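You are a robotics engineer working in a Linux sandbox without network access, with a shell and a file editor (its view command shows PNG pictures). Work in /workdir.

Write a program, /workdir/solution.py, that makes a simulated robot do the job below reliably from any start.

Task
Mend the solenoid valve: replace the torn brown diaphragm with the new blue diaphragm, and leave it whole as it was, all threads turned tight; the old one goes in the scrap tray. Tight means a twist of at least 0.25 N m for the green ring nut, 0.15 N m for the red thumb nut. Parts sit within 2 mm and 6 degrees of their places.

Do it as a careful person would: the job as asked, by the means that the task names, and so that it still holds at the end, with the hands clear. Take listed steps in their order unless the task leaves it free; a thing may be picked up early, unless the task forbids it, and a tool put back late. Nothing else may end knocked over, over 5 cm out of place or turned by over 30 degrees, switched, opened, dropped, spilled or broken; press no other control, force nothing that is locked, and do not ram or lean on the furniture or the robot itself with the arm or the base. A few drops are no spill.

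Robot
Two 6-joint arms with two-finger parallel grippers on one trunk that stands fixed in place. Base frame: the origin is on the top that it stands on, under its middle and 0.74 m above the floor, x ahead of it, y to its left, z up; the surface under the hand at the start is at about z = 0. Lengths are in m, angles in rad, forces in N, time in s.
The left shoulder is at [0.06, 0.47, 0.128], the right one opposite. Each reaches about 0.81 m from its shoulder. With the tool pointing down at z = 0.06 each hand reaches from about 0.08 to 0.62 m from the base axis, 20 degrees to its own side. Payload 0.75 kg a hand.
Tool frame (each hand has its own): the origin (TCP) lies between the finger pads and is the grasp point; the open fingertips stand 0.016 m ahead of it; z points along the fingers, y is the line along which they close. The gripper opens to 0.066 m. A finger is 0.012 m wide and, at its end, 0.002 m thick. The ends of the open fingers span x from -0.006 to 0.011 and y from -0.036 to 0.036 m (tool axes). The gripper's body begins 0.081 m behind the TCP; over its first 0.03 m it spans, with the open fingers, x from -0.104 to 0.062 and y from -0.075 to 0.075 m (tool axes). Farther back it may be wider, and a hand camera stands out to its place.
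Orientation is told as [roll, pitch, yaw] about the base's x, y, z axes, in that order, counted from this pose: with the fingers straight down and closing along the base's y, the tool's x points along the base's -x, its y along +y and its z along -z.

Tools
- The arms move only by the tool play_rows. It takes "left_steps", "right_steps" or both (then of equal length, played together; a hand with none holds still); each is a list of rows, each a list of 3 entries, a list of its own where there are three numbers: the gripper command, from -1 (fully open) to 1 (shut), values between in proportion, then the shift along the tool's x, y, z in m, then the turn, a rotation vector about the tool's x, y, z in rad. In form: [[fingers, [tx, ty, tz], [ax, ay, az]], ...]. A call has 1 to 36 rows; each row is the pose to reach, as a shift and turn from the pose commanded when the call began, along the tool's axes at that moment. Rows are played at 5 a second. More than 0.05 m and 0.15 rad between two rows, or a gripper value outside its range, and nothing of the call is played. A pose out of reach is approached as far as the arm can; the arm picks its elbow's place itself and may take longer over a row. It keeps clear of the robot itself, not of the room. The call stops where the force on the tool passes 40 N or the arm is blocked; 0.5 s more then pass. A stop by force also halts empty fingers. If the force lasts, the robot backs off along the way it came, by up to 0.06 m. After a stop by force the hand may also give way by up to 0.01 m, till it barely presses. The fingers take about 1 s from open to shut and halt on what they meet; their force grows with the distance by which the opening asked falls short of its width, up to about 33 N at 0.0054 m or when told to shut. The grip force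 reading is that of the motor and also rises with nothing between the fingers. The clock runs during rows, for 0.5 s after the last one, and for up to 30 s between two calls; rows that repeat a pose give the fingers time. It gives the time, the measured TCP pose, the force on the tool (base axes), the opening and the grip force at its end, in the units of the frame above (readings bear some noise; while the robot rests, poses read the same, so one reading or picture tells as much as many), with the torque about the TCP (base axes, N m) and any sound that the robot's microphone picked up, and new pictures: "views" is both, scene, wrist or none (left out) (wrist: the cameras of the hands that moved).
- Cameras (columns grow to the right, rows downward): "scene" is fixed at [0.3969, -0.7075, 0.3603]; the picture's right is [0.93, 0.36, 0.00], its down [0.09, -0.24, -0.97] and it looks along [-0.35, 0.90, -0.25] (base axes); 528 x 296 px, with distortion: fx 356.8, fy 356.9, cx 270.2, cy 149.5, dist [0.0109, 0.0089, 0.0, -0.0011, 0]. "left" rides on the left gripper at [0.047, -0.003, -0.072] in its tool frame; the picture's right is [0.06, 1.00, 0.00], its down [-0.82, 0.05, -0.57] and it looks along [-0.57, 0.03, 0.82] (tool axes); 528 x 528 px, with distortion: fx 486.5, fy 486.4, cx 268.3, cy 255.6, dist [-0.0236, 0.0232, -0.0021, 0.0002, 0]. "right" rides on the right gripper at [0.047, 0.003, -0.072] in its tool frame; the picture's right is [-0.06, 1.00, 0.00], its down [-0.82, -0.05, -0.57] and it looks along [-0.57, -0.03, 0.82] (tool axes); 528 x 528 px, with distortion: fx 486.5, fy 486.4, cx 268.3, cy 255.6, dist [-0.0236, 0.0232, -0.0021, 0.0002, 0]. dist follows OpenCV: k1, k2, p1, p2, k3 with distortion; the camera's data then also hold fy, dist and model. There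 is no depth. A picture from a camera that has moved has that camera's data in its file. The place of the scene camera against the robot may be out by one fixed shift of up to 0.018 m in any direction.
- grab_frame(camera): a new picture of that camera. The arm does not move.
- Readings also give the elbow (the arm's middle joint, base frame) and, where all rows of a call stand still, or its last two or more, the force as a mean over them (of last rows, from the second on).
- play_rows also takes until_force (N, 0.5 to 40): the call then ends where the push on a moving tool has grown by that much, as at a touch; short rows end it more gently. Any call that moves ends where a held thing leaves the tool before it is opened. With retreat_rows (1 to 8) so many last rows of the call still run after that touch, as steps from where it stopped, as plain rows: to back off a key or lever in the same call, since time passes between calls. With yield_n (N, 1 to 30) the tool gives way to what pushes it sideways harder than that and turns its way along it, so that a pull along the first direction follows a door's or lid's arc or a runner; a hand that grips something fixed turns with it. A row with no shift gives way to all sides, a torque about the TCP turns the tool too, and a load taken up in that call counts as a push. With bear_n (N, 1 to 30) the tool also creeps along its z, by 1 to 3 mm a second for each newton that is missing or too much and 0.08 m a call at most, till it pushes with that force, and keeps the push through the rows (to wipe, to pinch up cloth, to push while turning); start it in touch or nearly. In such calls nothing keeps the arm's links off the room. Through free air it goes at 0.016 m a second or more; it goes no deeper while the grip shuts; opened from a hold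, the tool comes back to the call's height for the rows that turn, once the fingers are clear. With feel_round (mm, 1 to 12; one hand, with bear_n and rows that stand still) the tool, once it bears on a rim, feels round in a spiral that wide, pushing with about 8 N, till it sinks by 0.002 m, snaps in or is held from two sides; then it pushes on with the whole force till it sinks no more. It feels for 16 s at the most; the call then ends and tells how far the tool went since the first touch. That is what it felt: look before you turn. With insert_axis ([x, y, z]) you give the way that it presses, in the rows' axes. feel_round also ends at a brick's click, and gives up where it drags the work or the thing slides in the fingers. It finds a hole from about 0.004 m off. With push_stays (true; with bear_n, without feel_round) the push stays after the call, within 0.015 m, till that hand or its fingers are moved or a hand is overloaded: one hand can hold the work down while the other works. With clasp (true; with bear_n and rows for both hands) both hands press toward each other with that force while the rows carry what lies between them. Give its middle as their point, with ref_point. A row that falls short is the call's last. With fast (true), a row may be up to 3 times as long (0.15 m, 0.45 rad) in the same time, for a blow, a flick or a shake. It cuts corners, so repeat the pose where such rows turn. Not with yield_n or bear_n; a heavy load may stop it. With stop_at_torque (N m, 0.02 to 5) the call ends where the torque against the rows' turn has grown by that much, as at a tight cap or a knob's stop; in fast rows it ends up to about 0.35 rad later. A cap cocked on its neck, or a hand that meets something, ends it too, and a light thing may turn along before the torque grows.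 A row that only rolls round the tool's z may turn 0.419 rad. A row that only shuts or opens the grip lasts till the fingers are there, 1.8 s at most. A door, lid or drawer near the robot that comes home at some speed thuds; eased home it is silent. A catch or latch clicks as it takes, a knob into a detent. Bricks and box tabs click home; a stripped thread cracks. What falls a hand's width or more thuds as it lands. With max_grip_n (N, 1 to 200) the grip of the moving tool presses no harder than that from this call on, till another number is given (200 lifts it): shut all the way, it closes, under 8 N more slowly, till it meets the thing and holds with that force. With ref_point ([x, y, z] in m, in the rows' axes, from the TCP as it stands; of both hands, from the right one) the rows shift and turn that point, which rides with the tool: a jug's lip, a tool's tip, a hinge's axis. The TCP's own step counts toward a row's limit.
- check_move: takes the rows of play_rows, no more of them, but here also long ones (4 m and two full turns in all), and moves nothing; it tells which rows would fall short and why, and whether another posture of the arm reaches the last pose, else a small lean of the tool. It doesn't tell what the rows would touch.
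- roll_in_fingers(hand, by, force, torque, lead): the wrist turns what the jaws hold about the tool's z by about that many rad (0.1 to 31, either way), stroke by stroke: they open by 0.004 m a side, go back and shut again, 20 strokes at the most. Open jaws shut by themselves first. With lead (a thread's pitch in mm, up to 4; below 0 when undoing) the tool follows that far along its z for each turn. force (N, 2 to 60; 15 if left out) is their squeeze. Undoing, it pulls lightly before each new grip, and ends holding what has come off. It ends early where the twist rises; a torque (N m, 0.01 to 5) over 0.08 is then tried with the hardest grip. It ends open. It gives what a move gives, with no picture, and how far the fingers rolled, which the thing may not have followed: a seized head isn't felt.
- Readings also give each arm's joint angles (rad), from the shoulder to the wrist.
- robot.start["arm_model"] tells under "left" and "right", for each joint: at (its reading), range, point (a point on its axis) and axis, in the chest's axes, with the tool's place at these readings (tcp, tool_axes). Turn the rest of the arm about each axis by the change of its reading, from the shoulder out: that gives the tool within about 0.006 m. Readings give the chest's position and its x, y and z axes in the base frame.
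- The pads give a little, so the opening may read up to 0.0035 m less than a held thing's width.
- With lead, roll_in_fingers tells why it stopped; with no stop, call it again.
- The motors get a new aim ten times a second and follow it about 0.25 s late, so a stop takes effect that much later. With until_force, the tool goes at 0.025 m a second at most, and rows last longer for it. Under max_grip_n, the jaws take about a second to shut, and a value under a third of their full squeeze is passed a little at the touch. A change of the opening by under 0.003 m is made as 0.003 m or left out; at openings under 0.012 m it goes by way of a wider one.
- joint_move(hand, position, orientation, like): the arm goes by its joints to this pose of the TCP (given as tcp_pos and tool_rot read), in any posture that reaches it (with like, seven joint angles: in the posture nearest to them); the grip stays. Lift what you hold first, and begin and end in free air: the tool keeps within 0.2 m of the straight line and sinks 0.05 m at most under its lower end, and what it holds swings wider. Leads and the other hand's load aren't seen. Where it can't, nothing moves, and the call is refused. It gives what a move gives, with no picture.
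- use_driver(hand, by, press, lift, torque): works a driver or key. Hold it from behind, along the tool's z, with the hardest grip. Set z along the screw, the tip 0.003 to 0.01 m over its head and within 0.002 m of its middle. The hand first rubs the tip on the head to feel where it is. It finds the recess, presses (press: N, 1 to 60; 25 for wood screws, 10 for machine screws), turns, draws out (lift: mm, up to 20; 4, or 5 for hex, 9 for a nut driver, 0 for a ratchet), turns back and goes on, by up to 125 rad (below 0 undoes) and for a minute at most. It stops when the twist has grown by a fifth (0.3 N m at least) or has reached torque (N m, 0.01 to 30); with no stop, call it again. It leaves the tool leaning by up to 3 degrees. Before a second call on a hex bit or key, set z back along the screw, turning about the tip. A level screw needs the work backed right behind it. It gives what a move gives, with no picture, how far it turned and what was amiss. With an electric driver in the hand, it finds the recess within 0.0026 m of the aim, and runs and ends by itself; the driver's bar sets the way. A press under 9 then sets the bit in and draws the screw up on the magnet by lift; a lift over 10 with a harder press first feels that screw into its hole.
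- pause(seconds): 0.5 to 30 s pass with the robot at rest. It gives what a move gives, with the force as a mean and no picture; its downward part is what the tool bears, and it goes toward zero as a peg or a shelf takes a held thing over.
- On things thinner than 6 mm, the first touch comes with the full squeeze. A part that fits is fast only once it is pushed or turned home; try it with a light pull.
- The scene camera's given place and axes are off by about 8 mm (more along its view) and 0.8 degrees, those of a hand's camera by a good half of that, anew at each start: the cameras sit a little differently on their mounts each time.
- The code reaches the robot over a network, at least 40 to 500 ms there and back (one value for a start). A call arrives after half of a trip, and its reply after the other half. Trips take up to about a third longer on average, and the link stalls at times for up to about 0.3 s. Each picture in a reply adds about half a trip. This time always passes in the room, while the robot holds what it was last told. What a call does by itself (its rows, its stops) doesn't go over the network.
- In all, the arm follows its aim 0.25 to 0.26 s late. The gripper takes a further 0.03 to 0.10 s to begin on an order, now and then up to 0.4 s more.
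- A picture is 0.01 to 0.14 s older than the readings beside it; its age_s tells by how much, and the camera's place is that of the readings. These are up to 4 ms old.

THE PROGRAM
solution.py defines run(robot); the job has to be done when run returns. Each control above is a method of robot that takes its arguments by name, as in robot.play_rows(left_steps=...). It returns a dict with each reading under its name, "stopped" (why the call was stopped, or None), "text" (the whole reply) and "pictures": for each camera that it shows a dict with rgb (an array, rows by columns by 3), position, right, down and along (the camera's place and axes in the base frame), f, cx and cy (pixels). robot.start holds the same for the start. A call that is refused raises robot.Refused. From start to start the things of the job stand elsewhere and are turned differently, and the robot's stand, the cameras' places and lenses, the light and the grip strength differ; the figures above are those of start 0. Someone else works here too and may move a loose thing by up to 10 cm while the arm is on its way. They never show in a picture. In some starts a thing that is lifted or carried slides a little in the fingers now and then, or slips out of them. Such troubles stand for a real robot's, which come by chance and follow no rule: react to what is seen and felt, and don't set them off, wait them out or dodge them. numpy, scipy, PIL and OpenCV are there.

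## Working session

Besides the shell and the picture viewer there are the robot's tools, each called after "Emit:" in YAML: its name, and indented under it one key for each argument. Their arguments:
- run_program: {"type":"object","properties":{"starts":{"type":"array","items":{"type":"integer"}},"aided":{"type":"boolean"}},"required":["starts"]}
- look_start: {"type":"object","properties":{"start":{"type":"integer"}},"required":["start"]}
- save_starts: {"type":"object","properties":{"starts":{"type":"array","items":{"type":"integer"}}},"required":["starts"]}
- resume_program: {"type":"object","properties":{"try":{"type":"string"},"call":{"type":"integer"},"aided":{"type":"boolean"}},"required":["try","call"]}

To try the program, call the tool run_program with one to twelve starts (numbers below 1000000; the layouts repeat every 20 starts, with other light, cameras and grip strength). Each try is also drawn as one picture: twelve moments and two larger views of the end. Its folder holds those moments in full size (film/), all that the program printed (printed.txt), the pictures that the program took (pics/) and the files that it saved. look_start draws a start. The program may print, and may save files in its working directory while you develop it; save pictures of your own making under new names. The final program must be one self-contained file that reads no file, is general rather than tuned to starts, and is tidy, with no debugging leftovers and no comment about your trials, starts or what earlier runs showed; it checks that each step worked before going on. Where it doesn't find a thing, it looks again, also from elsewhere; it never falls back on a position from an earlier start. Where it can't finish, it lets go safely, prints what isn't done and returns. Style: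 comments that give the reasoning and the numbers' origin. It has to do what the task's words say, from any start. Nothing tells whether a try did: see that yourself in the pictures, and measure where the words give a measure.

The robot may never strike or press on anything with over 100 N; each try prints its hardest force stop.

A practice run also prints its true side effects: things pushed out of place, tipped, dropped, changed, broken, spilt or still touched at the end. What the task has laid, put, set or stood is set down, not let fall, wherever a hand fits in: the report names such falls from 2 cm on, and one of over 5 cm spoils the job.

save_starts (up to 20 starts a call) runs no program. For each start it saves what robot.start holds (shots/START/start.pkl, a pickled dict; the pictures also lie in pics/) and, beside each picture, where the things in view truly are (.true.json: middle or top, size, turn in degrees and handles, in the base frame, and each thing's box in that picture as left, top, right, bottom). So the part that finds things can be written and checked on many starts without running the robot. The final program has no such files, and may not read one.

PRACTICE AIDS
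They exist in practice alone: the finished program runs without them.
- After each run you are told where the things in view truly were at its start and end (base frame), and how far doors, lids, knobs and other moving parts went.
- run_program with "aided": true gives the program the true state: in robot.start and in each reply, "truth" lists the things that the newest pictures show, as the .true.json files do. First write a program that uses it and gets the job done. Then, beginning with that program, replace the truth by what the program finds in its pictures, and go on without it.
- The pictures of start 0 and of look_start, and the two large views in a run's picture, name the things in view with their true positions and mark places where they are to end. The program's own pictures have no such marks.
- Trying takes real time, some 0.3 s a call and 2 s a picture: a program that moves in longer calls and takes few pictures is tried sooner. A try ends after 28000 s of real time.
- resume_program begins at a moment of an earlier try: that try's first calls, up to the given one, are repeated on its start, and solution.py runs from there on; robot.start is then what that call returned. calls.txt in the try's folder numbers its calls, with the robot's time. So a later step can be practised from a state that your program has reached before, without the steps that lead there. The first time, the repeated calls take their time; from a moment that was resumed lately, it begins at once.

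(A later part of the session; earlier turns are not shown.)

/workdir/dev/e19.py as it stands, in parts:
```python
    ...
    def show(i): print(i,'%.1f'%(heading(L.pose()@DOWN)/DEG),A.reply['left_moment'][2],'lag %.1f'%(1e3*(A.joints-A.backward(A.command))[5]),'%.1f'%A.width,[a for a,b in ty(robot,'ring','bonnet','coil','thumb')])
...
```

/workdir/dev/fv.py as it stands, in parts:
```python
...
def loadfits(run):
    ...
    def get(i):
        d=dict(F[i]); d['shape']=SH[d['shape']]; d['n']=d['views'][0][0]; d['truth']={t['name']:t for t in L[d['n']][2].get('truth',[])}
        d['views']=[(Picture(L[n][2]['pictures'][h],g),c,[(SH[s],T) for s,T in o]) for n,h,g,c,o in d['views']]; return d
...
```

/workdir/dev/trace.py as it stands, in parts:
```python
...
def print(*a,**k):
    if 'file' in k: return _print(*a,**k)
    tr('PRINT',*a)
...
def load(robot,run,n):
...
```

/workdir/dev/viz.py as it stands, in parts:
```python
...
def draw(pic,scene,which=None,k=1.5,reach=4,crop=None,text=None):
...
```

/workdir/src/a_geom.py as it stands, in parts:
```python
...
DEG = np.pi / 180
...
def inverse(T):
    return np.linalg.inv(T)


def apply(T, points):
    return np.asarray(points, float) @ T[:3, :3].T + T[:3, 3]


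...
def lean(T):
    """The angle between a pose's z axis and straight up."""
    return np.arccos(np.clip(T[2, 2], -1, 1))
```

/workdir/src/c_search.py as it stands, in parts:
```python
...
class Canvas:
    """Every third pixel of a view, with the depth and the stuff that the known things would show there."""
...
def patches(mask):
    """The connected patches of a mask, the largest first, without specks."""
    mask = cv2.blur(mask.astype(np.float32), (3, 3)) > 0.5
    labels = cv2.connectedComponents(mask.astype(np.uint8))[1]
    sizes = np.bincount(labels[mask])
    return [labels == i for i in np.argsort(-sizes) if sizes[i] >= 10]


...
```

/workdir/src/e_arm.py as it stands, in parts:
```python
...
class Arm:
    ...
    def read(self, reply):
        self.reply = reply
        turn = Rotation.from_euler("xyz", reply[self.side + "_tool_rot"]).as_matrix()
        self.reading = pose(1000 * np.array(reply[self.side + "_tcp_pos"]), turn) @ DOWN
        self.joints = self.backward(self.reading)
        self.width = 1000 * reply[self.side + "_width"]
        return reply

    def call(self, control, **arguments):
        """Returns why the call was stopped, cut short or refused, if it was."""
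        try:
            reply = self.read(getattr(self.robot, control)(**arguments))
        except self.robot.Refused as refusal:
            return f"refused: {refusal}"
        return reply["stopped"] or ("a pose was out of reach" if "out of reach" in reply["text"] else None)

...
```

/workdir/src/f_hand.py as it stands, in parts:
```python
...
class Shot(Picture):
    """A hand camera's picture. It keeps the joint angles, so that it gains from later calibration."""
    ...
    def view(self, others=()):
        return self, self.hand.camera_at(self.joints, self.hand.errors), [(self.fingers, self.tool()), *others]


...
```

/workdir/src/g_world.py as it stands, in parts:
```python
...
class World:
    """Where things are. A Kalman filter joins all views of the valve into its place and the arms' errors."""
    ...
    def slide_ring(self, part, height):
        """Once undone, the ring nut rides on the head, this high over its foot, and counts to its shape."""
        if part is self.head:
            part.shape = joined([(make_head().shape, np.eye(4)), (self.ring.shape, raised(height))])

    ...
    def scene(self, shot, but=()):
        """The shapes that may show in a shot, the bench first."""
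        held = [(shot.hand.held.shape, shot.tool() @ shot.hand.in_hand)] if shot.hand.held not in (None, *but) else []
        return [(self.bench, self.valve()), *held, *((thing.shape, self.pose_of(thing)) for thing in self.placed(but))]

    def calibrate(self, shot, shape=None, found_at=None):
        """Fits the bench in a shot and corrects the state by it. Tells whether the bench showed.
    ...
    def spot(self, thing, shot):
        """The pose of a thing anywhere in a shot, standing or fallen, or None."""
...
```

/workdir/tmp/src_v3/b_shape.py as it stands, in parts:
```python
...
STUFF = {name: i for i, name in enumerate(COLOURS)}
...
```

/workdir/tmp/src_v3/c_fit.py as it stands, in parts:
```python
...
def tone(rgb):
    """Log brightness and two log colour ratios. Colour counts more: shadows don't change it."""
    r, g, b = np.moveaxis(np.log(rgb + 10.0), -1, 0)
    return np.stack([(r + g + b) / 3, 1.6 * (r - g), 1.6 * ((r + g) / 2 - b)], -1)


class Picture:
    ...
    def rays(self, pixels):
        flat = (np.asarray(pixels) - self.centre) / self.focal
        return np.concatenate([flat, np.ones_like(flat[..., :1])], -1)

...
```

```bash
cd /workdir; cat dev/viz.py dev/trace.py dev/main.py dev/fv.py; ./mk; cd dev; nproc; time python3 rp.py 039 2>&1 | cut -c1-220
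```

```text
import sys,glob,pickle,os
os.environ["OMP_NUM_THREADS"]=os.environ["OPENBLAS_NUM_THREADS"]="1"
sys.path.insert(0,'/workdir/dev')
import base
from base import readlog
for f in sorted(glob.glob('/workdir/src/*.py')): exec(compile(open(f).read(),f,'exec'))
def draw(pic,scene,which=None,k=1.5,reach=4,crop=None,text=None):
    im=(255*(np.clip(pic.rgb,0,255)/255)**0.75).astype(np.uint8)[:,:,::-1]
    im=cv2.resize(im,None,fx=k,fy=k,interpolation=cv2.INTER_CUBIC)
    for i in (range(len(scene)) if which is None else which):
        e=Edges(pic,*scene[i],scene[:i]+scene[i+1:],reach)
        ok=((e.weight>0.25)&(abs(e.offset)<1.6)).any(1)
        for p,o in zip(e.pixels,ok): cv2.circle(im,tuple(np.rint(((p+0.5)*k-0.5)*16).astype(int)),16,(0,255,0) if o else (255,0,255),-1,cv2.LINE_AA,4)
    if pic.size[0]==pic.size[1]: im=im[::-1,::-1]
    im=np.ascontiguousarray(im)
    if crop: im=np.ascontiguousarray(im[int(crop[1]*k):int(crop[1]*k)+int(crop[3]*k),int(crop[0]*k):int(crop[0]*k)+int(crop[2]*k)])
    if text: cv2.putText(im,text,(4,14),0,0.5,(0,255,255),1)
    return im
def show(ims,cols=3,f='/workdir/tmp/a.png'):
    ims=list(ims)
    while len(ims)%cols: ims.append(np.zeros_like(ims[0]))
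    cv2.imwrite(f,np.vstack([np.hstack(ims[i:i+cols]) for i in range(0,len(ims),cols)]))
def toolpose(o,h): return pose(1000*np.array(o[h+'_tcp_pos']),base.rpy2R(o[h+'_tool_rot']))
def shots(run):
    out=[];last=None
    for n,(name,k,o) in enumerate(readlog(run+'/log.pkl')):
        if 'left_tcp_pos' in o: last=o
        for h,c in o.get('pictures',{}).items():
            if h!='scene': out.append(dict(n=n,h=h,pic=Picture(c),o=last,truth=o.get('truth'),q=base.joints(last,h),tool=toolpose(last,h),w=1000*last[h+'_width']))
    return out
def bundle(make,P,free,items,iters=3,reach=4,prior=3.0,verbose=True):
    "items: dicts with pic,T (shape in camera), others(fn), spread; refines the sizes P and each pose"
    for it in range(iters):
        S=make(P); Sd=[make({**P,k:P[k]+1e-3}) for k in free]
        H=np.eye(len(free))/prior**2; g=np.zeros(len(free)); sc=[]
        for I in items:
            f=fit_shape(S,I['T'],I['spread'],[(I['pic'],np.eye(4),I['fing'])],(reach,)); I['T']=f.pose; I['fit']=f; sc.append(f.score)
            e=Edges(I['pic'],S,I['T'],I['fing'],reach)
            if e.count<20: continue
            eye=inverse(I['T'])[:3,3]; p0=S.outline(eye)[0]
            A=[]
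            for s in Sd:
                p1=s.outline(eye)[0]
                A.append((((p1-p0)[e.index]/1e-3)*e.jacobian[:,:3]).sum(1) if len(p1)==len(p0) else np.zeros(e.count))
            A=np.array(A).T
            sh=e.weight*np.exp(-0.5*(e.offset/(reach/2.5))**2); sh/=sh.sum(1,keepdims=True)+0.1
            w=sh.sum(1); r=(sh*e.offset).sum(1); J=e.jacobian
            Hp=J.T@(J*w[:,None])+np.diag(1/(np.array(I['spread'])+1e-6)**2); B=A.T@(J*w[:,None])
            H+=A.T@(A*w[:,None])-B@np.linalg.solve(Hp,B.T); g+=A.T@r-B@np.linalg.solve(Hp,J.T@r)
        d=np.linalg.solve(H,g)
        for k,x in zip(free,d): P[k]+=x
        if verbose: print('iter',it,'score %.3f min %.2f'%(np.mean(sc),min(sc)),'max step %.2f'%abs(d).max())
    return P
def fmt(P): return ', '.join('%s=%.2f'%kv for kv in P.items())
def notes(run):
    L=readlog(run+'/log.pkl'); N=pickle.load(open(run+'/notes.pkl','rb'))
    for n in N:
        o=L[n['n']][2]; n['pic']=Picture(o['pictures'][n['h']]); n['truth']={t['name']:t for t in o.get('truth',[])}
        n['fing']=[(make_fingers(w),inverse(n['cam'])@T) for T,w in n['hands'].values()]
    return N
import pickle,os,time,traceback,sys
np.set_printoptions(precision=2,suppress=True,linewidth=220)
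TR=open('trace.txt','w')
def tr(*a): print(*a,file=TR,flush=True)
_print=print
def print(*a,**k):
    if 'file' in k: return _print(*a,**k)
    tr('PRINT',*a)
class Log:
    def __init__(s,robot):
        s.r=robot; s.start=robot.start; s.Refused=robot.Refused; s.f=open('log.pkl','wb'); s.n=0; s.last=robot.start; s.t=0
        pickle.dump(('start',{},robot.start),s.f); s.f.flush()
    def __getattr__(s,name):
        if name.startswith('__'): raise AttributeError(name)
        def f(**k):
            o=getattr(s.r,name)(**k)
            s.n+=1; s.last=o; s.t=o.get('time_s',s.t)
            pickle.dump((name,k,o),s.f); s.f.flush()
            if o.get('stopped'): tr('STOPPED',s.n,o['stopped'])
            extra=[l for l in o['text'].split('\n') if not l.startswith(('time_s','left_','right_','chest','taken','pictures','left joints','right joints','stops so','stopped'))]
            if extra: tr('TEXT',s.n,extra)
            return o
        return f
TN={'valve head':'bonnet','spring':'spring'}
def true_of(name):
    for t in LOG.last.get('truth',[]):
        if TN.get(name,name) in t['name'] and t.get('centre') is not None:
            return 'TRUE %d %d foot %d yaw %d tilt %s'%(round(t['centre'][0]*1e3),round(t['centre'][1]*1e3),round(t['foot_top_z'][0]*1e3),t['yaw'],t.get('tilt'))
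    return ''
def ps(T): return '%.1f %.1f %.1f yaw %.0f lean %.1f'%(*T[:3,3],heading(T)/DEG,lean(T)/DEG)
FITS=open('fits.pkl','wb'); LASTFIT=[None]; NFIT=[0]
def install():
    g=globals(); fs=fit_shape
    def plain(s): return s.__dict__
    def logged(shape,guess,spread,views,reaches,start=None):
        f=fs(shape,guess,spread,views,reaches,start)
        if reaches[0]==40: LASTFIT[1:]=[f.score]
        if reaches[0]!=40 or f.score>LASTFIT[0][0].score+0.2: LASTFIT[0]=(f,shape,guess,spread,views,reaches)
        return f
    g['fit_shape']=logged
    ids={}
    def ref(s):
        if id(s) not in ids: ids[id(s)]=(len(ids),s); pickle.dump(('shape',ids[id(s)][0],plain(s)),FITS)
        return ids[id(s)][0]
    def keep(tag):
        f,shape,guess,spread,views,reaches=LASTFIT[0]; NFIT[0]+=1
        pickle.dump(('fit',NFIT[0],dict(tag=tag,shape=ref(shape),guess=guess,spread=spread,reaches=reaches,pose=f.pose,score=f.score,views=[(p.n,p.hand.side,p.hand.gains,c,[(ref(s),T) for s,T in o]) for p,c,o in views])),FITS); FITS.flush()
        return '#%d %.2f/%d'%(NFIT[0],f.score,f.count)
    si=Shot.__init__
    def init(s,hand): si(s,hand); s.n=LOG.n
    Shot.__init__=init
    def after(cls,name,fn,before=None):
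        o=getattr(cls,name,None)
        if o is None: return
        def w(self,*a,**k):
            if before: before(self,*a,**k)
            r=o(self,*a,**k)
            if fn: fn(self,r,*a,**k)
            return r
        setattr(cls,name,w)
    def cal(W,r,shot,*a):
        f,_,guess=LASTFIT[0][:3]
        if f.count>=40: d=to_vector(inverse(guess)@f.pose); tr(LOG.n,'  cal',shot.hand.side,'' if r else 'REJ',keep('cal'),d[:3].round(1),(d[3:]/DEG).round(1),'valve',W.state[:2].round(1))
    after(World,'calibrate',cal)
    def rel(W,T): return ps(pose(V0[:3,3],(0,0,heading(V0)))@inverse(W.valve())@T)
    after(World,'measure',lambda W,r,t,*a,**k:tr(LOG.n,' measure',t.name,r,keep(t.name),rel(W,LASTFIT[0][0].pose),true_of(t.name)))
    after(Handling,'regard',lambda J,r:J.hand.held and tr(LOG.n,' regard',keep('held'),J.hand.in_hand[:3,3].round(1),(J.hand.in_hand[:2,2]/DEG).round(1),'w %.1f'%J.hand.arm.width,rel(J.world,J.hand.pose()@J.hand.in_hand),true_of(J.hand.held.name),r,'%.2f'%LASTFIT[1]))
    after(Handling,'press',lambda J,r,goal,*a,**k:tr(LOG.n,' press',r,J.hand.miss(goal).round(1),J.hand.arm.reply[J.hand.side+'_ft_force'],true_of(J.hand.held.name)))
    after(Handling,'find',lambda J,r,t,*a,**k:tr(LOG.n,' found',t.name,rel(J.world,J.world.pose_of(t)),true_of(t.name)))
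    after(Hand,'settle',lambda h,r,goal,*a,**k:tr(LOG.n,' settle',h.miss(goal).round(1)))
    def mark(name):
        def f(J,*a,**k):
            tr(LOG.n,'==',name,*[getattr(x,'name',x) for x in a if not callable(x)],'t',LOG.t,J.hand and J.hand.side,'cpu %.0f'%time.process_time())
            if name not in ('pick','set_down','find','insert'): save(J,'s%d'%LOG.n)
        return f
    for n in ('undo_ring','park','scrap','fit_in','do_up_ring','do_up_thumb_nut','pick','set_down','find','insert','stand_up'): after(Job,n,None,mark(n))
def save(J,name):
    W=J.world
    d=dict(state=W.state,cov=W.covariance,bare=W.bare,room=W.room,hand=J.hand and J.hand.side,order=[h.side for h in getattr(J,'hands',[])],places=[t.place for t in W.things],
      hands=[dict(mount=h.mount,last_look=h.last_look,gains=h.gains,in_hand=h.in_hand,held=h.held and W.things.index(h.held),arm={k:v for k,v in h.arm.__dict__.items() if k not in('robot','reply')}) for h in W.hands])
    pickle.dump(d,open('st_'+name+'.pkl','wb'))
def load(robot,run,n):
    global V0
    import glob
    for f in sorted(glob.glob('/workdir/runs/*_'+run.split('_')[-1]+'/log.pkl'))[::-1]:
        robot.start=pickle.load(open(f,'rb'))[2]
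        if robot.start['time_s']==0: break
    setv0(robot.start); J=Job(robot); W=J.world; d=pickle.load(open(run+'/st_s%d.pkl'%n,'rb'))
    W.state[:]=d['state']; W.covariance=d['cov']; W.bare=d['bare']; W.room=d['room']; H={h.side:h for h in W.hands}; J.hand=H.get(d['hand']); J.hands=[H[s] for s in d['order']]
    for t,p in zip(W.things,d['places']): t.place=p
    for h,e in zip(W.hands,d['hands']):
        h.arm.__dict__.update(e.pop('arm')); h.__dict__.update(e); h.held=W.things[e['held']] if e['held'] else None
    if W.ring.place is None: W.slide_ring(W.head,-5 if W.head.place is None else 4 if W.head.place[2,3]>50 else 0)
    return J
V0=np.eye(4)
def setv0(start):
    global V0
    for t in start.get('truth',[]):
        if 'ring' in t['name'] and 'green' in t['name']: V0=pose((t['centre'][0]*1e3,t['centre'][1]*1e3,0),(0,0,t['yaw']*DEG))
def traced(robot,body):
    global LOG
    LOG=Log(robot); setv0(robot.start); install()
    try: body(LOG)
    except Exception as e: tr(traceback.format_exc()); _print('FAILED',LOG.n,repr(e))
    tr('END',LOG.n,LOG.t,'cpu %.0f'%time.process_time())
def run(robot): traced(robot,lambda r:Job(r).run())
"fv.py run id id ... : draws logged fits"
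from viz import *
def loadfits(run):
    run=run if os.path.isdir(run) else glob.glob('/workdir/runs/'+run+'*')[0]
    L=readlog(run+'/log.pkl'); SH={}; F={}
    for kind,i,d in readlog(run+'/fits.pkl'):
        if kind=='shape': SH[i]=Shape(); SH[i].__dict__.update(d)
        else: F[i]=d
    def get(i):
        d=dict(F[i]); d['shape']=SH[d['shape']]; d['n']=d['views'][0][0]; d['truth']={t['name']:t for t in L[d['n']][2].get('truth',[])}
        d['views']=[(Picture(L[n][2]['pictures'][h],g),c,[(SH[s],T) for s,T in o]) for n,h,g,c,o in d['views']]; return d
    return F,get,L
def drawfit(d,key='pose',k=0.9,v=0,crop=None,text=''):
    p,c,o=d['views'][v]
    return draw(p,[(s,inverse(c)@T) for s,T in [(d['shape'],d[key])]+o],[0],k=k,crop=crop,text='%s %s n%d %.2f'%(text,d['tag'],d['n'],d['score']))
if __name__=='__main__':
    F,get,L=loadfits(sys.argv[1]); A=sys.argv[2:]; k=0.9 if len(A)<=6 else 0.68
    show([draw(Picture(*L[int(a[1:])][2]['pictures'].values()),[],k=k,text=a) if a[0]=='n' else drawfit(get(int(a.strip('g'))),'guess' if 'g' in a else 'pose',k,text=a) for a in A],min(3,len(A)) if len(A)<=6 else 4)
2
039_start120 [0.9 0.7] [2.1 1.4] [-2.2 -0.1] z2 4 l0.90|4,2.4 l0.92|2,0.2 l0.92|3,0.1 r0.91|14,1.2 r0.92|2,0.1 r0.94|2,0.3
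039_start121 [-4.5 -2.6] [ -4.  -13.4] [-4.2 -3.1] z2 10 l0.85|3,2.6 l0.85|13,0.2 l0.93|2,0.2 r0.83|19,2.0 r0.84|3,0.4 r0.89|1,0.2
039_start122 [1.4 2.9] [ 7.3 -2.6] [0.8 5.2] z2 5 l0.91|1,2.5 l0.94|2,0.1 l0.82|1,0.2 r0.94|19,2.5 r0.93|3,0.4
039_start123 [-0.1  0.2] [6.  1.6] [-2.8 -0.2] z2 12 l0.94|6,3.1 l0.95|2,0.3 l0.91|1,0.1 r0.95|11,5.0 r0.93|8,0.2 r0.95|2,0.5
039_start124 [-5.8 -3.7] [-2.2 -0.6] [-8.3 -5.7] z2 9 l0.91|9,2.6 l0.95|10,0.3 l0.80|3,0.1 r0.94|33,2.7 r0.96|1,0.1
039_start125 [0.2 5.3] [1.  6.1] [0.9 4.5] z2 13 l0.93|8,2.9 l0.88|5,0.6 l0.93|1,0.5 l0.83|1,0.3 r0.95|9,4.3 r0.95|9,0.1
039_start126 [-4.4 -0.4] [-6.5 -0.6] [-3.1 -1.1] z2 5 l0.95|1,1.7 l0.95|3,0.1 r0.94|21,3.3 r0.93|4,0.2
039_start127 [-0.6 -4.5] [ 7.5 -4.2] [-0.1 -4.5] z2 19 l0.97|0,4.6 l0.96|6,0.3 r0.92|46,4.3 r0.95|4,0.4 r0.81|1,0.5
039_start128 [2.4 0.4] [ 2.5 -4.4] [3.9 0.2] z2 11 l0.91|11,3.9 l0.92|11,0.3 l0.95|2,0.4 r0.97|33,3.4 r0.91|2,0.3 r0.94|1,0.2
039_start130 [ 0.3 -1.6] [ 0.9 -0.9] [ 1.3 -0.7] z2 3 l0.94|3,1.0 l0.96|1,0.2 r0.96|7,2.3 r0.92|5,0.5 r0.94|2,0.3
039_start137 [4.2 0.5] [ 8.5 -3.7] [3.6 1.3] z2 7 l0.82|7,3.1 l0.96|1,0.2 r0.86|11,3.1 r0.92|3,0.2
039_start138 [ 6.2 -2. ] [8.1 0.9] [ 6.5 -0.3] z2 8 l0.93|18,3.9 l0.88|9,0.5 l0.96|2,0.1 r0.95|29,1.4 r0.88|2,0.2 r0.92|1,0.0
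real	4m34.655s
user	4m32.061s
sys	0m1.364s
```

```bash
cd /workdir/dev; cat > spot.py <<'E'
"spot.py run thing call... : offline World.spot on logged pictures"
from fv import *
import time,viz
run=glob.glob('/workdir/runs/'+sys.argv[1]+'*')[0]; F,get,L=loadfits(run)
class R: pass
def world(run,n):
    R.start=L[0][2]
    for f in sorted(glob.glob('/workdir/runs/*_'+run.split('_')[-1]+'/log.pkl'))[::-1]:
        if R.start['time_s']==0: break
        R.start=pickle.load(open(f,'rb'))[2]
    W=World(R)
    st=max((int(f.split('st_s')[-1][:-4]),f) for f in glob.glob(run+'/st_s*.pkl') if int(f.split('st_s')[-1][:-4])<=n)[1]
    d=pickle.load(open(st,'rb')); W.state[:]=d['state']; W.covariance=d['cov']; W.bare=d['bare']; W.room=d['room']
    for t,p in zip(W.things,d['places']): t.place=p
    for h,e in zip(W.hands,d['hands']): h.arm.__dict__.update(e.pop('arm')); h.__dict__.update(e); h.held=None
    return W
def shot(W,n):
    side=list(L[n][2]['pictures'])[0]; h=[h for h in W.hands if h.side==side][0]
    h.arm.read([o for _,_,o in L[:n+1] if 'left_tcp_pos' in o][-1]); R.grab_frame=lambda camera:L[n][2]
    s=Shot(h); W.calibrate(s); return s
if __name__=='__main__':
    calls=[int(a) for a in sys.argv[3:]]; W=world(run,calls[0]); th=getattr(W,sys.argv[2]); th.place=None; W.slide_ring(W.head,4); ims=[]
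    for n in calls:
        s=shot(W,n); t=time.time(); T=W.spot(th,s); p,c,o=s.view(W.scene(s,[th]))
        tru=[(np.round(1e3*np.array(t['centre'])),t.get('tilt'),t['yaw']) for t in L[n][2].get('truth',[]) if {'head':'bonnet','new':'new','old':'torn'}.get(sys.argv[2],sys.argv[2]) in t['name'] and t.get('centre') is not None]
        print(n,'%.1fs'%(time.time()-t),None if T is None else (apply(T,(0,0,th.heart)).round(),round(lean(T)/DEG),round(np.arctan2(T[1,2],T[0,2])/DEG)),tru)
        ims.append(draw(p,[(sh,inverse(c)@P) for sh,P in [(th.shape,T)]+o] if T is not None else [],[0] if T is not None else [],k=0.9,text=str(n)))
    show(ims,min(3,len(ims)))
E
python3 spot.py 038_start117 spring 355 363 365; cp ../tmp/a.png ../tmp/b.png; python3 spot.py 038_start108 head 426 428 433
```

```text
355 0.2s (array([-12., 294.,   9.]), 90, -25) [(array([-15., 295.,   8.]), 90, -116.0)]
363 0.4s (array([-11., 294.,   9.]), 90, -32) [(array([-15., 295.,   8.]), 90, -116.0)]
365 0.5s (array([-13., 292.,   9.]), 90, -27) [(array([-15., 295.,   8.]), 90, -116.0)]
426 3.0s (array([136., 137.,  10.]), 107, 127) [(array([155., 109.,  23.]), 107, 177.0)]
428 3.4s (array([137., 137.,  13.]), 107, 128) [(array([155., 109.,  23.]), 107, 177.0)]
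433 0.2s None [(array([155., 109.,  23.]), 107, 177.0)]
```

View /workdir/tmp/a.png

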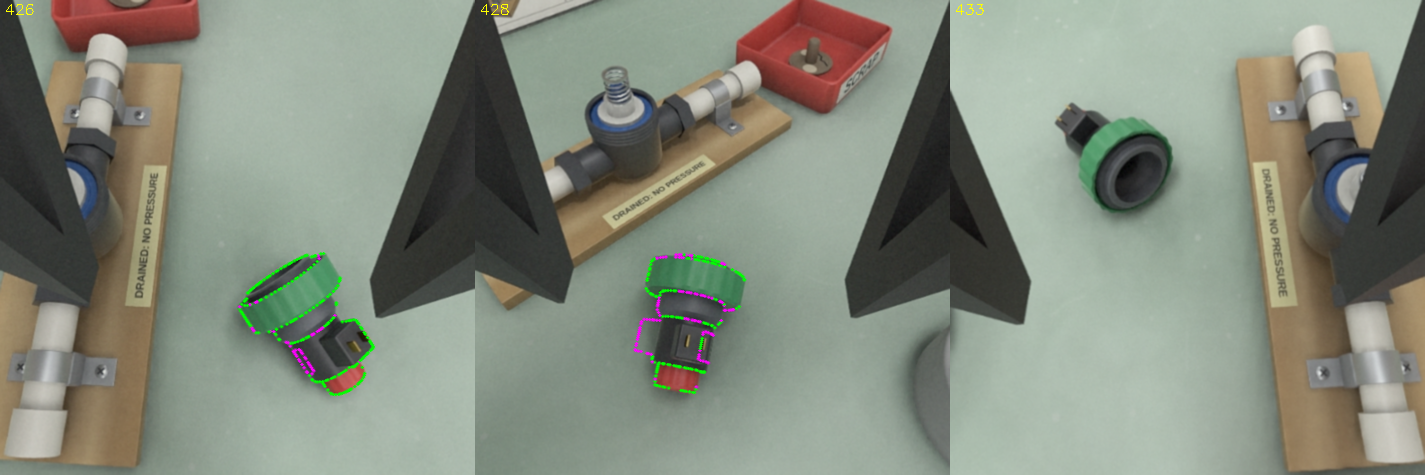

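View /workdir/tmp/b.png

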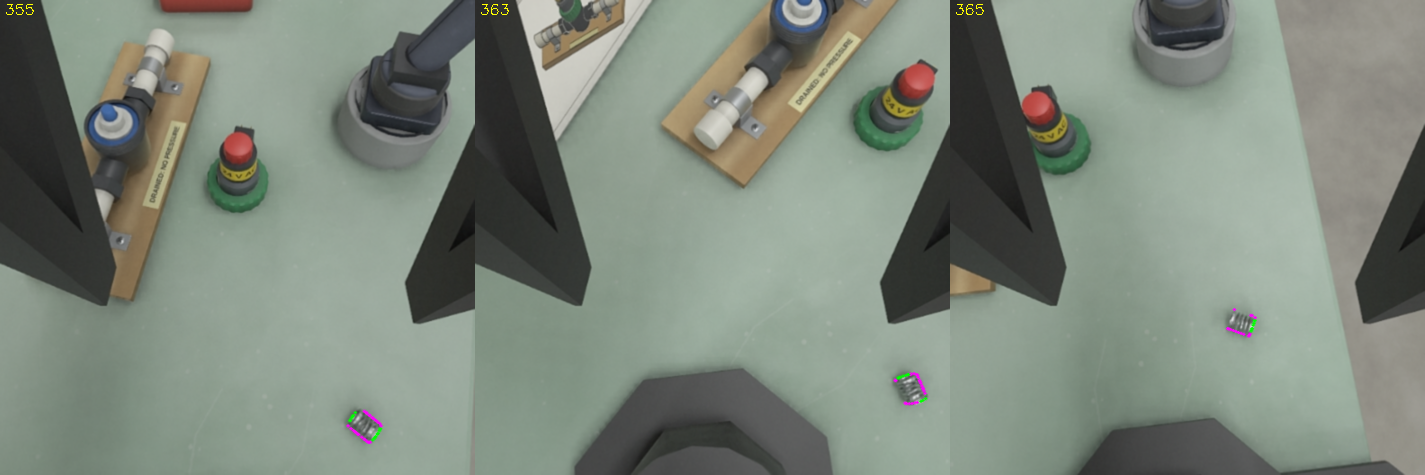

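```bash
cd /workdir; ./mkd 039_start123 287 8 10 "{'spring':[(1,0.1,15)],'head':[(1,0.0,20)]}"
```

```text
try=runs/039_start123 call=287
```

Emit:
resume_program:
  try: "runs/039_start123"
  call: 287
  aided: true

```text
start 123: the program ran to its end; ended at 527 s after 14 calls; force stops 0; side effects: none; picture: runs/040_start123/film.png
truly, at the start (base frame, m): new blue diaphragm middle [0.185, 0.276, 0.013], turned -102.0 degrees; grey valve bonnet middle [0.2, 0.05, 0.097], turned -90.0 degrees; solenoid coil middle [0.2, 0.041, 0.11], turned -90.0 degrees; green ring nut middle [0.2, 0.05, 0.065], turned -90.0 degrees; red thumb nut middle [0.2, 0.05, 0.13], turned -90.0 degrees; scrap tray top [0.198, -0.231, 0.004], turned -113.0 degrees; leaflet middle [0.457, 0.063, 0.133], turned -80.0 degrees; scrap tray middle [0.198, -0.231, 0.018], turned -113.0 degrees; silicone grease tub middle [0.605, -0.39, 0.03], turned -75.0 degrees
truly, at the end (base frame, m): new blue diaphragm middle [0.2, 0.051, 0.071], turned -101.0 degrees; white backing plate middle [0.199, 0.051, 0.068], turned -88.0 degrees; valve spring middle [-0.121, 0.368, 0.008], turned -29.0 degrees; grey valve bonnet middle [0.087, 0.136, 0.036], turned -90.0 degrees; solenoid coil middle [0.087, 0.127, 0.049], turned -90.0 degrees; green ring nut middle [0.087, 0.135, 0.009], turned 73.0 degrees; red thumb nut middle [0.087, 0.136, 0.069], turned -90.0 degrees; torn brown diaphragm middle [0.199, -0.229, 0.017], turned -90.0 degrees; scrap tray top [0.198, -0.231, 0.004], turned -113.0 degrees; scrap tray middle [0.198, -0.231, 0.018], turned -113.0 degrees; leaflet middle [0.457, 0.063, 0.133], turned -80.0 degrees
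FAILED 14 Trouble('the spring slipped out of the fingers')
```

```bash
cd /workdir; sed -i 's/for _,step,\*a in J.steps()\[$3:$4\]: step(\*a)/for _,step,*a in J.steps()[$3:$4]: assert J.persist(step,a,${TRIES:-6})/' mk; grep persist mk; TRIES=3 ./mkd 039_start123 287 8 10 "{'spring':[(1,0.1,15)],'head':[(1,0.0,20)]}"
```

```text
        for _,step,*a in J.steps()[$3:$4]: assert J.persist(step,a,${TRIES:-6})
try=runs/039_start123 call=287
```

Emit:
resume_program:
  try: "runs/039_start123"
  call: 287
  aided: true

```text
start 123: the program ran to its end; ended at 580 s after 42 calls; force stops 1, the hardest at 45 N; side effects: none; picture: runs/041_start123/film.png
truly, at the start (base frame, m): new blue diaphragm middle [0.185, 0.276, 0.013], turned -102.0 degrees; grey valve bonnet middle [0.2, 0.05, 0.097], turned -90.0 degrees; solenoid coil middle [0.2, 0.041, 0.11], turned -90.0 degrees; green ring nut middle [0.2, 0.05, 0.065], turned -90.0 degrees; red thumb nut middle [0.2, 0.05, 0.13], turned -90.0 degrees; scrap tray top [0.198, -0.231, 0.004], turned -113.0 degrees; leaflet middle [0.457, 0.063, 0.133], turned -80.0 degrees; scrap tray middle [0.198, -0.231, 0.018], turned -113.0 degrees; silicone grease tub middle [0.605, -0.39, 0.03], turned -75.0 degrees
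truly, at the end (base frame, m): new blue diaphragm middle [0.2, 0.051, 0.071], turned -101.0 degrees; white backing plate middle [0.199, 0.051, 0.068], turned -88.0 degrees; grey valve bonnet middle [0.087, 0.136, 0.036], turned -90.0 degrees; solenoid coil middle [0.087, 0.127, 0.049], turned -90.0 degrees; green ring nut middle [0.087, 0.135, 0.009], turned 73.0 degrees; red thumb nut middle [0.087, 0.136, 0.069], turned -90.0 degrees; torn brown diaphragm middle [0.199, -0.229, 0.017], turned -90.0 degrees; scrap tray top [0.198, -0.231, 0.004], turned -113.0 degrees; leaflet middle [0.457, 0.063, 0.133], turned -80.0 degrees; scrap tray middle [0.198, -0.231, 0.018], turned -113.0 degrees
FAILED 42 AssertionError()
```

```bash
cd /workdir; grep -v "  cal" runs/041*/trace.txt | cut -c1-190 | head -70
```

```text
0 == fit_in spring t 0 left cpu 1
0 == pick spring t 0 left cpu 1
3  measure spring True #2 0.97/115 99.7 226.0 -1.3 yaw -90 lean 0.7 TRUE 98 227 foot 0 yaw -87 tilt 0
8  settle [ 0.1  0.7 -0. ]
10 == insert t 519.3 left cpu 1
PRINT drop spring
TEXT 12 ['heard: thud']
PRINT Trouble: the spring slipped out of the fingers
17 == fit_in spring t 531.9 left cpu 2
17 == find spring t 531.9 left cpu 2
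23  found spring 140.3 153.7 8.7 yaw -6 lean 90.0 TRUE -85 385 foot 0 yaw -102 tilt 0
23 == stand_up spring t 543.5 left cpu 3
STOPPED 29 stopped in row 3 (left hand): the force on the tool passed its limit at 45 N (the readings are from after the stop); the commanded pose is now the measured one
PRINT Trouble: stopped in row 3 (left hand): the force on the tool passed its limit at 45 N (the readings are from after the stop); the commanded pose is now the measured one
33 == fit_in spring t 563.6 left cpu 3
33 == stand_up spring t 563.6 left cpu 3
PRINT Trouble: something is in the way
Traceback (most recent call last):
  File "solution.py", line 1620, in traced
    try: body(LOG)
         ~~~~^^^^^
  File "solution.py", line 1626, in body
    for _,step,*a in J.steps()[8:10]: assert J.persist(step,a,3)
                                             ~~~~~~~~~^^^^^^^^^^
AssertionError

END 42 580.2 cpu 4
```

```bash
cd /workdir/dev; sed -n 300,332p ../runs/041*/calls.txt | cut -c1-150; python3 spot.py 041 spring 19 21 23
```

```text
300 524.9 s joint_move
301 526.5 s play_rows
302 528.4 s play_rows
303 530.1 s play_rows
304 531.9 s play_rows
305 535.0 s play_rows
306 535.4 s grab_frame
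307 538.6 s play_rows
308 538.9 s grab_frame
309 543.5 s play_rows
310 544.0 s grab_frame
311 547.1 s play_rows
312 548.8 s play_rows
313 551.6 s play_rows
314 553.1 s play_rows
315 554.5 s play_rows
316 556.3 s play_rows
317 557.4 s joint_move
318 559.1 s play_rows
319 562.0 s play_rows
320 563.6 s play_rows
321 565.3 s play_rows
322 567.2 s play_rows
323 569.9 s play_rows
324 571.4 s play_rows
325 572.8 s play_rows
326 574.3 s play_rows
327 575.9 s play_rows
328 578.8 s play_rows
329 580.2 s play_rows
19 0.2s (array([156., 191.,   9.]), 90, -79) [(array([-85., 385.,  10.]), 0, -102.0)]
21 0.4s None [(array([-85., 385.,  10.]), 0, -102.0)]
23 0.2s (array([146., 153.,   9.]), 90, -6) [(array([-85., 385.,  10.]), 0, -102.0)]
```

View /workdir/tmp/a.png

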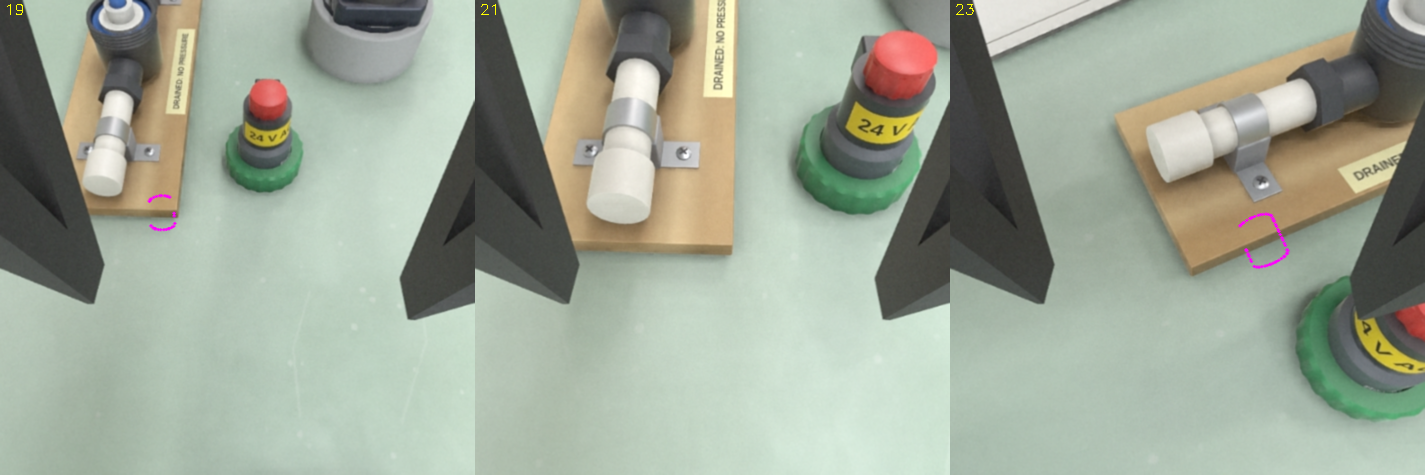

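View /workdir/runs/041_start123/film.png

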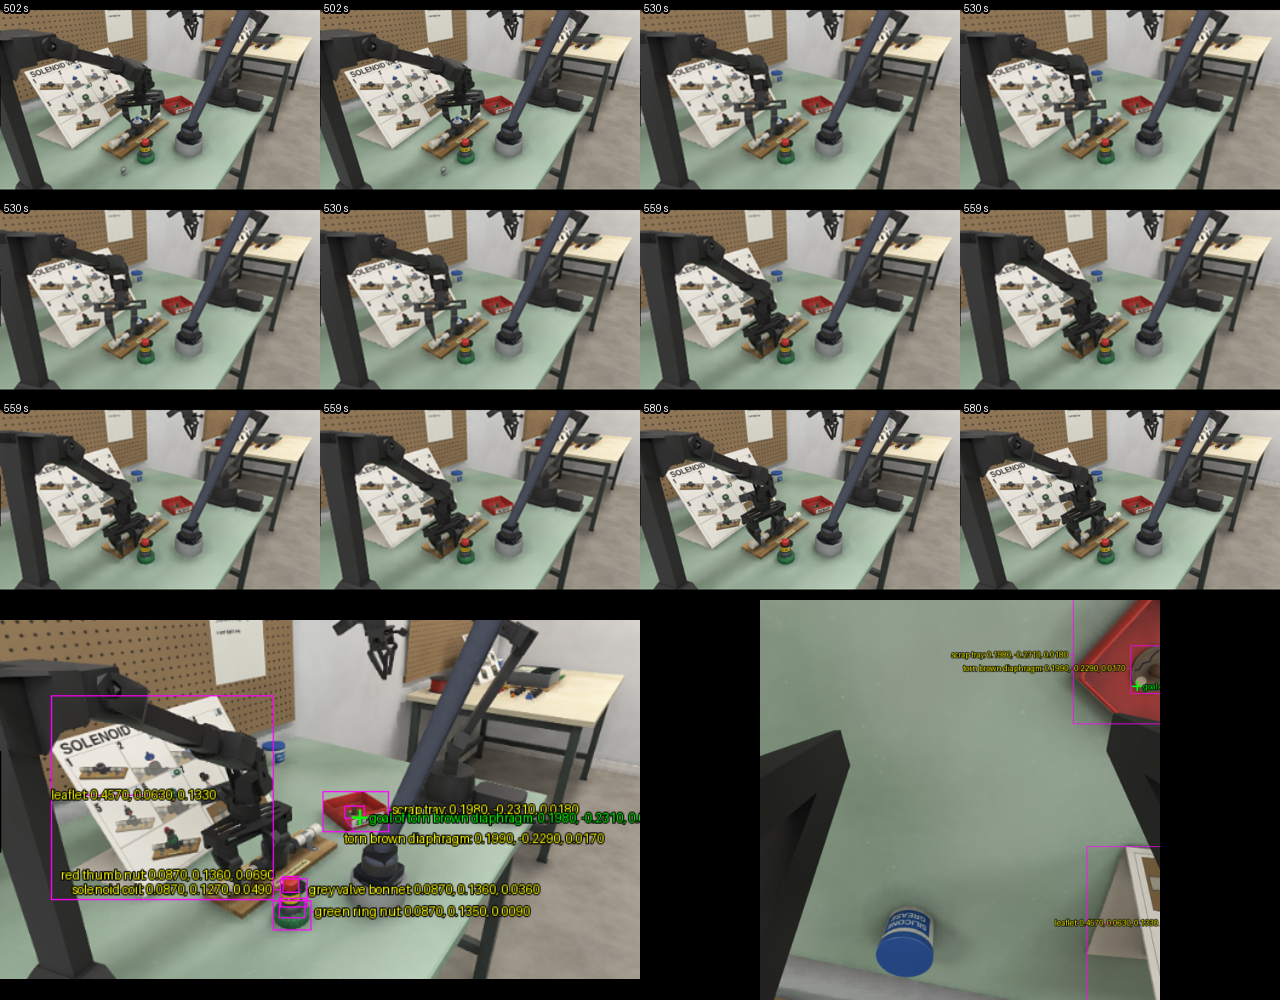

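```bash
cd /workdir/dev; cat ed.py; cat > t.py <<'E'
from spot import *
import spot
ims=[]
for r,calls in (('038_start117',(355,363,365)),('041',(19,21,23))):
    spot.run=run=glob.glob('/workdir/runs/'+r+'*')[0]; F,get,L=loadfits(run); spot.L=L
    W=world(run,calls[0]); W.spring.place=None; W.slide_ring(W.head,0)
    for n in calls:
        s=shot(W,n); c=Canvas(s.view(W.scene(s)))
        down,right=np.gradient(tone(s.rgb)[...,0]); st=(right+1j*down)**2
        rough=cv2.blur(abs(st),(7,7))[1::3,1::3]>0.07**2
        ground=np.isin(c.stuff,[STUFF["table"],STUFF["wood"],STUFF["rim"]]).astype(np.uint8)
        m=rough&(cv2.erode(ground,np.ones((5,5)))>0)
        for p in patches(m)[:5]:
            yx=np.argwhere(p); ev=np.sqrt(np.linalg.eigvalsh(np.cov(yx.T))); g=st[1::3,1::3][p]
            print(r,n,c.ground(c.rays[p].mean(0),9).round(),p.sum(),ev.round(1),'tone',c.tones[p].mean(0).round(2),'chroma q',np.quantile(np.linalg.norm(c.tones[p][:,1:],axis=1),[.25,.5,.75]).round(2),'coh %.2f'%(abs(g.sum())/abs(g).sum()),'rms %.3f'%np.sqrt(abs(g).mean()))
E
python3 t.py 041
```

```text
def sub(f,a,b):
    f='/workdir/src/'+f if '/' not in f else f
    s=open(f).read(); assert s.count(a)==1,(f,s.count(a),a); open(f,'w').write(s.replace(a,b))
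def between(f,a,b,new):
    f='/workdir/src/'+f if '/' not in f else f
    s=open(f).read(); i=s.index(a); j=s.index(b,i+1) if b else len(s); open(f,'w').write(s[:i]+new+s[j:])
038_start117 355 [-11. -56.   9.] 847 [10. 15.] tone [ 4.12 -0.09 -0.09] chroma q [0.06 0.16 0.22] coh 0.14 rms 0.162
038_start117 355 [-12. 294.   9.] 117 [2.6 3.7] tone [ 4.62 -0.14  0.03] chroma q [0.09 0.16 0.21] coh 0.40 rms 0.153
038_start117 355 [202. 201.   9.] 81 [0.7 9.8] tone [4.39 0.16 0.56] chroma q [0.36 0.69 0.79] coh 0.91 rms 0.096
038_start117 355 [202.   5.   9.] 61 [0.8 6.7] tone [4.61 0.1  0.45] chroma q [0.24 0.58 0.73] coh 0.97 rms 0.098
038_start117 363 [422. 213.   9.] 690 [ 8.9 11.9] tone [4.71 0.04 0.27] chroma q [0.09 0.19 0.58] coh 0.48 rms 0.153
038_start117 363 [155. 443.   9.] 151 [ 4.1 20.3] tone [ 4.35 -0.16  0.05] chroma q [0.11 0.18 0.22] coh 0.68 rms 0.092
038_start117 363 [-11. 294.   9.] 126 [2.8 3.7] tone [ 4.64 -0.15  0.04] chroma q [0.1  0.17 0.21] coh 0.40 rms 0.151
038_start117 363 [ 82. 432.   9.] 101 [ 2.2 12.1] tone [ 4.01 -0.05  0.03] chroma q [0.03 0.06 0.1 ] coh 0.74 rms 0.100
038_start117 363 [127. 465.   9.] 73 [1.1 5.6] tone [ 3.58 -0.05  0.06] chroma q [0.04 0.08 0.11] coh 0.97 rms 0.135
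038_start117 365 [  5. -15.   9.] 368 [ 5.1 10.8] tone [ 4.14 -0.08 -0.1 ] chroma q [0.04 0.12 0.24] coh 0.48 rms 0.180
038_start117 365 [ -1. 392.   9.] 328 [ 5.8 37.1] tone [ 4.31 -0.13  0.05] chroma q [0.1  0.17 0.21] coh 0.64 rms 0.112
038_start117 365 [-13. 292.   9.] 78 [2.1 3.1] tone [ 4.69 -0.14  0.04] chroma q [0.1  0.15 0.2 ] coh 0.60 rms 0.162
038_start117 365 [ -7. -45.   9.] 27 [0.8 3.7] tone [ 4.19 -0.04 -0.03] chroma q [0.03 0.04 0.08] coh 0.86 rms 0.092
038_start117 365 [208. 239.   9.] 19 [0.7 2.3] tone [4.5  0.14 0.53] chroma q [0.36 0.66 0.78] coh 0.84 rms 0.102
041 19 [-11. -29.   9.] 373 [ 3.8 12. ] tone [ 4.27 -0.08 -0.14] chroma q [0.04 0.17 0.27] coh 0.53 rms 0.173
041 19 [156. 191.   9.] 67 [1.4 4.5] tone [4.67 0.17 0.58] chroma q [0.38 0.77 0.84] coh 0.67 rms 0.104
041 19 [146. 148.   9.] 22 [0.7 2.5] tone [4.81 0.16 0.53] chroma q [0.38 0.62 0.78] coh 0.97 rms 0.102
041 21 [159. 189.   9.] 67 [1.1 7.3] tone [4.86 0.25 0.68] chroma q [0.72 0.77 0.83] coh 0.74 rms 0.099
041 23 [145. 153.   9.] 229 [ 1.4 14.1] tone [4.58 0.18 0.58] chroma q [0.47 0.69 0.81] coh 0.97 rms 0.086
041 23 [327. 195.   9.] 195 [ 1.2 14.1] tone [ 4.84 -0.05  0.07] chroma q [0.07 0.09 0.12] coh 0.98 rms 0.161
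041 23 [337. 214.   9.] 49 [0.5 7.8] tone [5.28 0.01 0.07] chroma q [0.07 0.08 0.08] coh 0.99 rms 0.096
041 23 [148. 109.   9.] 14 [0.5 2.5] tone [4.66 0.3  0.75] chroma q [0.79 0.81 0.82] coh 0.96 rms 0.093
041 23 [344. 179.   9.] 11 [0.6 1.6] tone [5.27 0.01 0.08] chroma q [0.07 0.08 0.08] coh 0.97 rms 0.084
```

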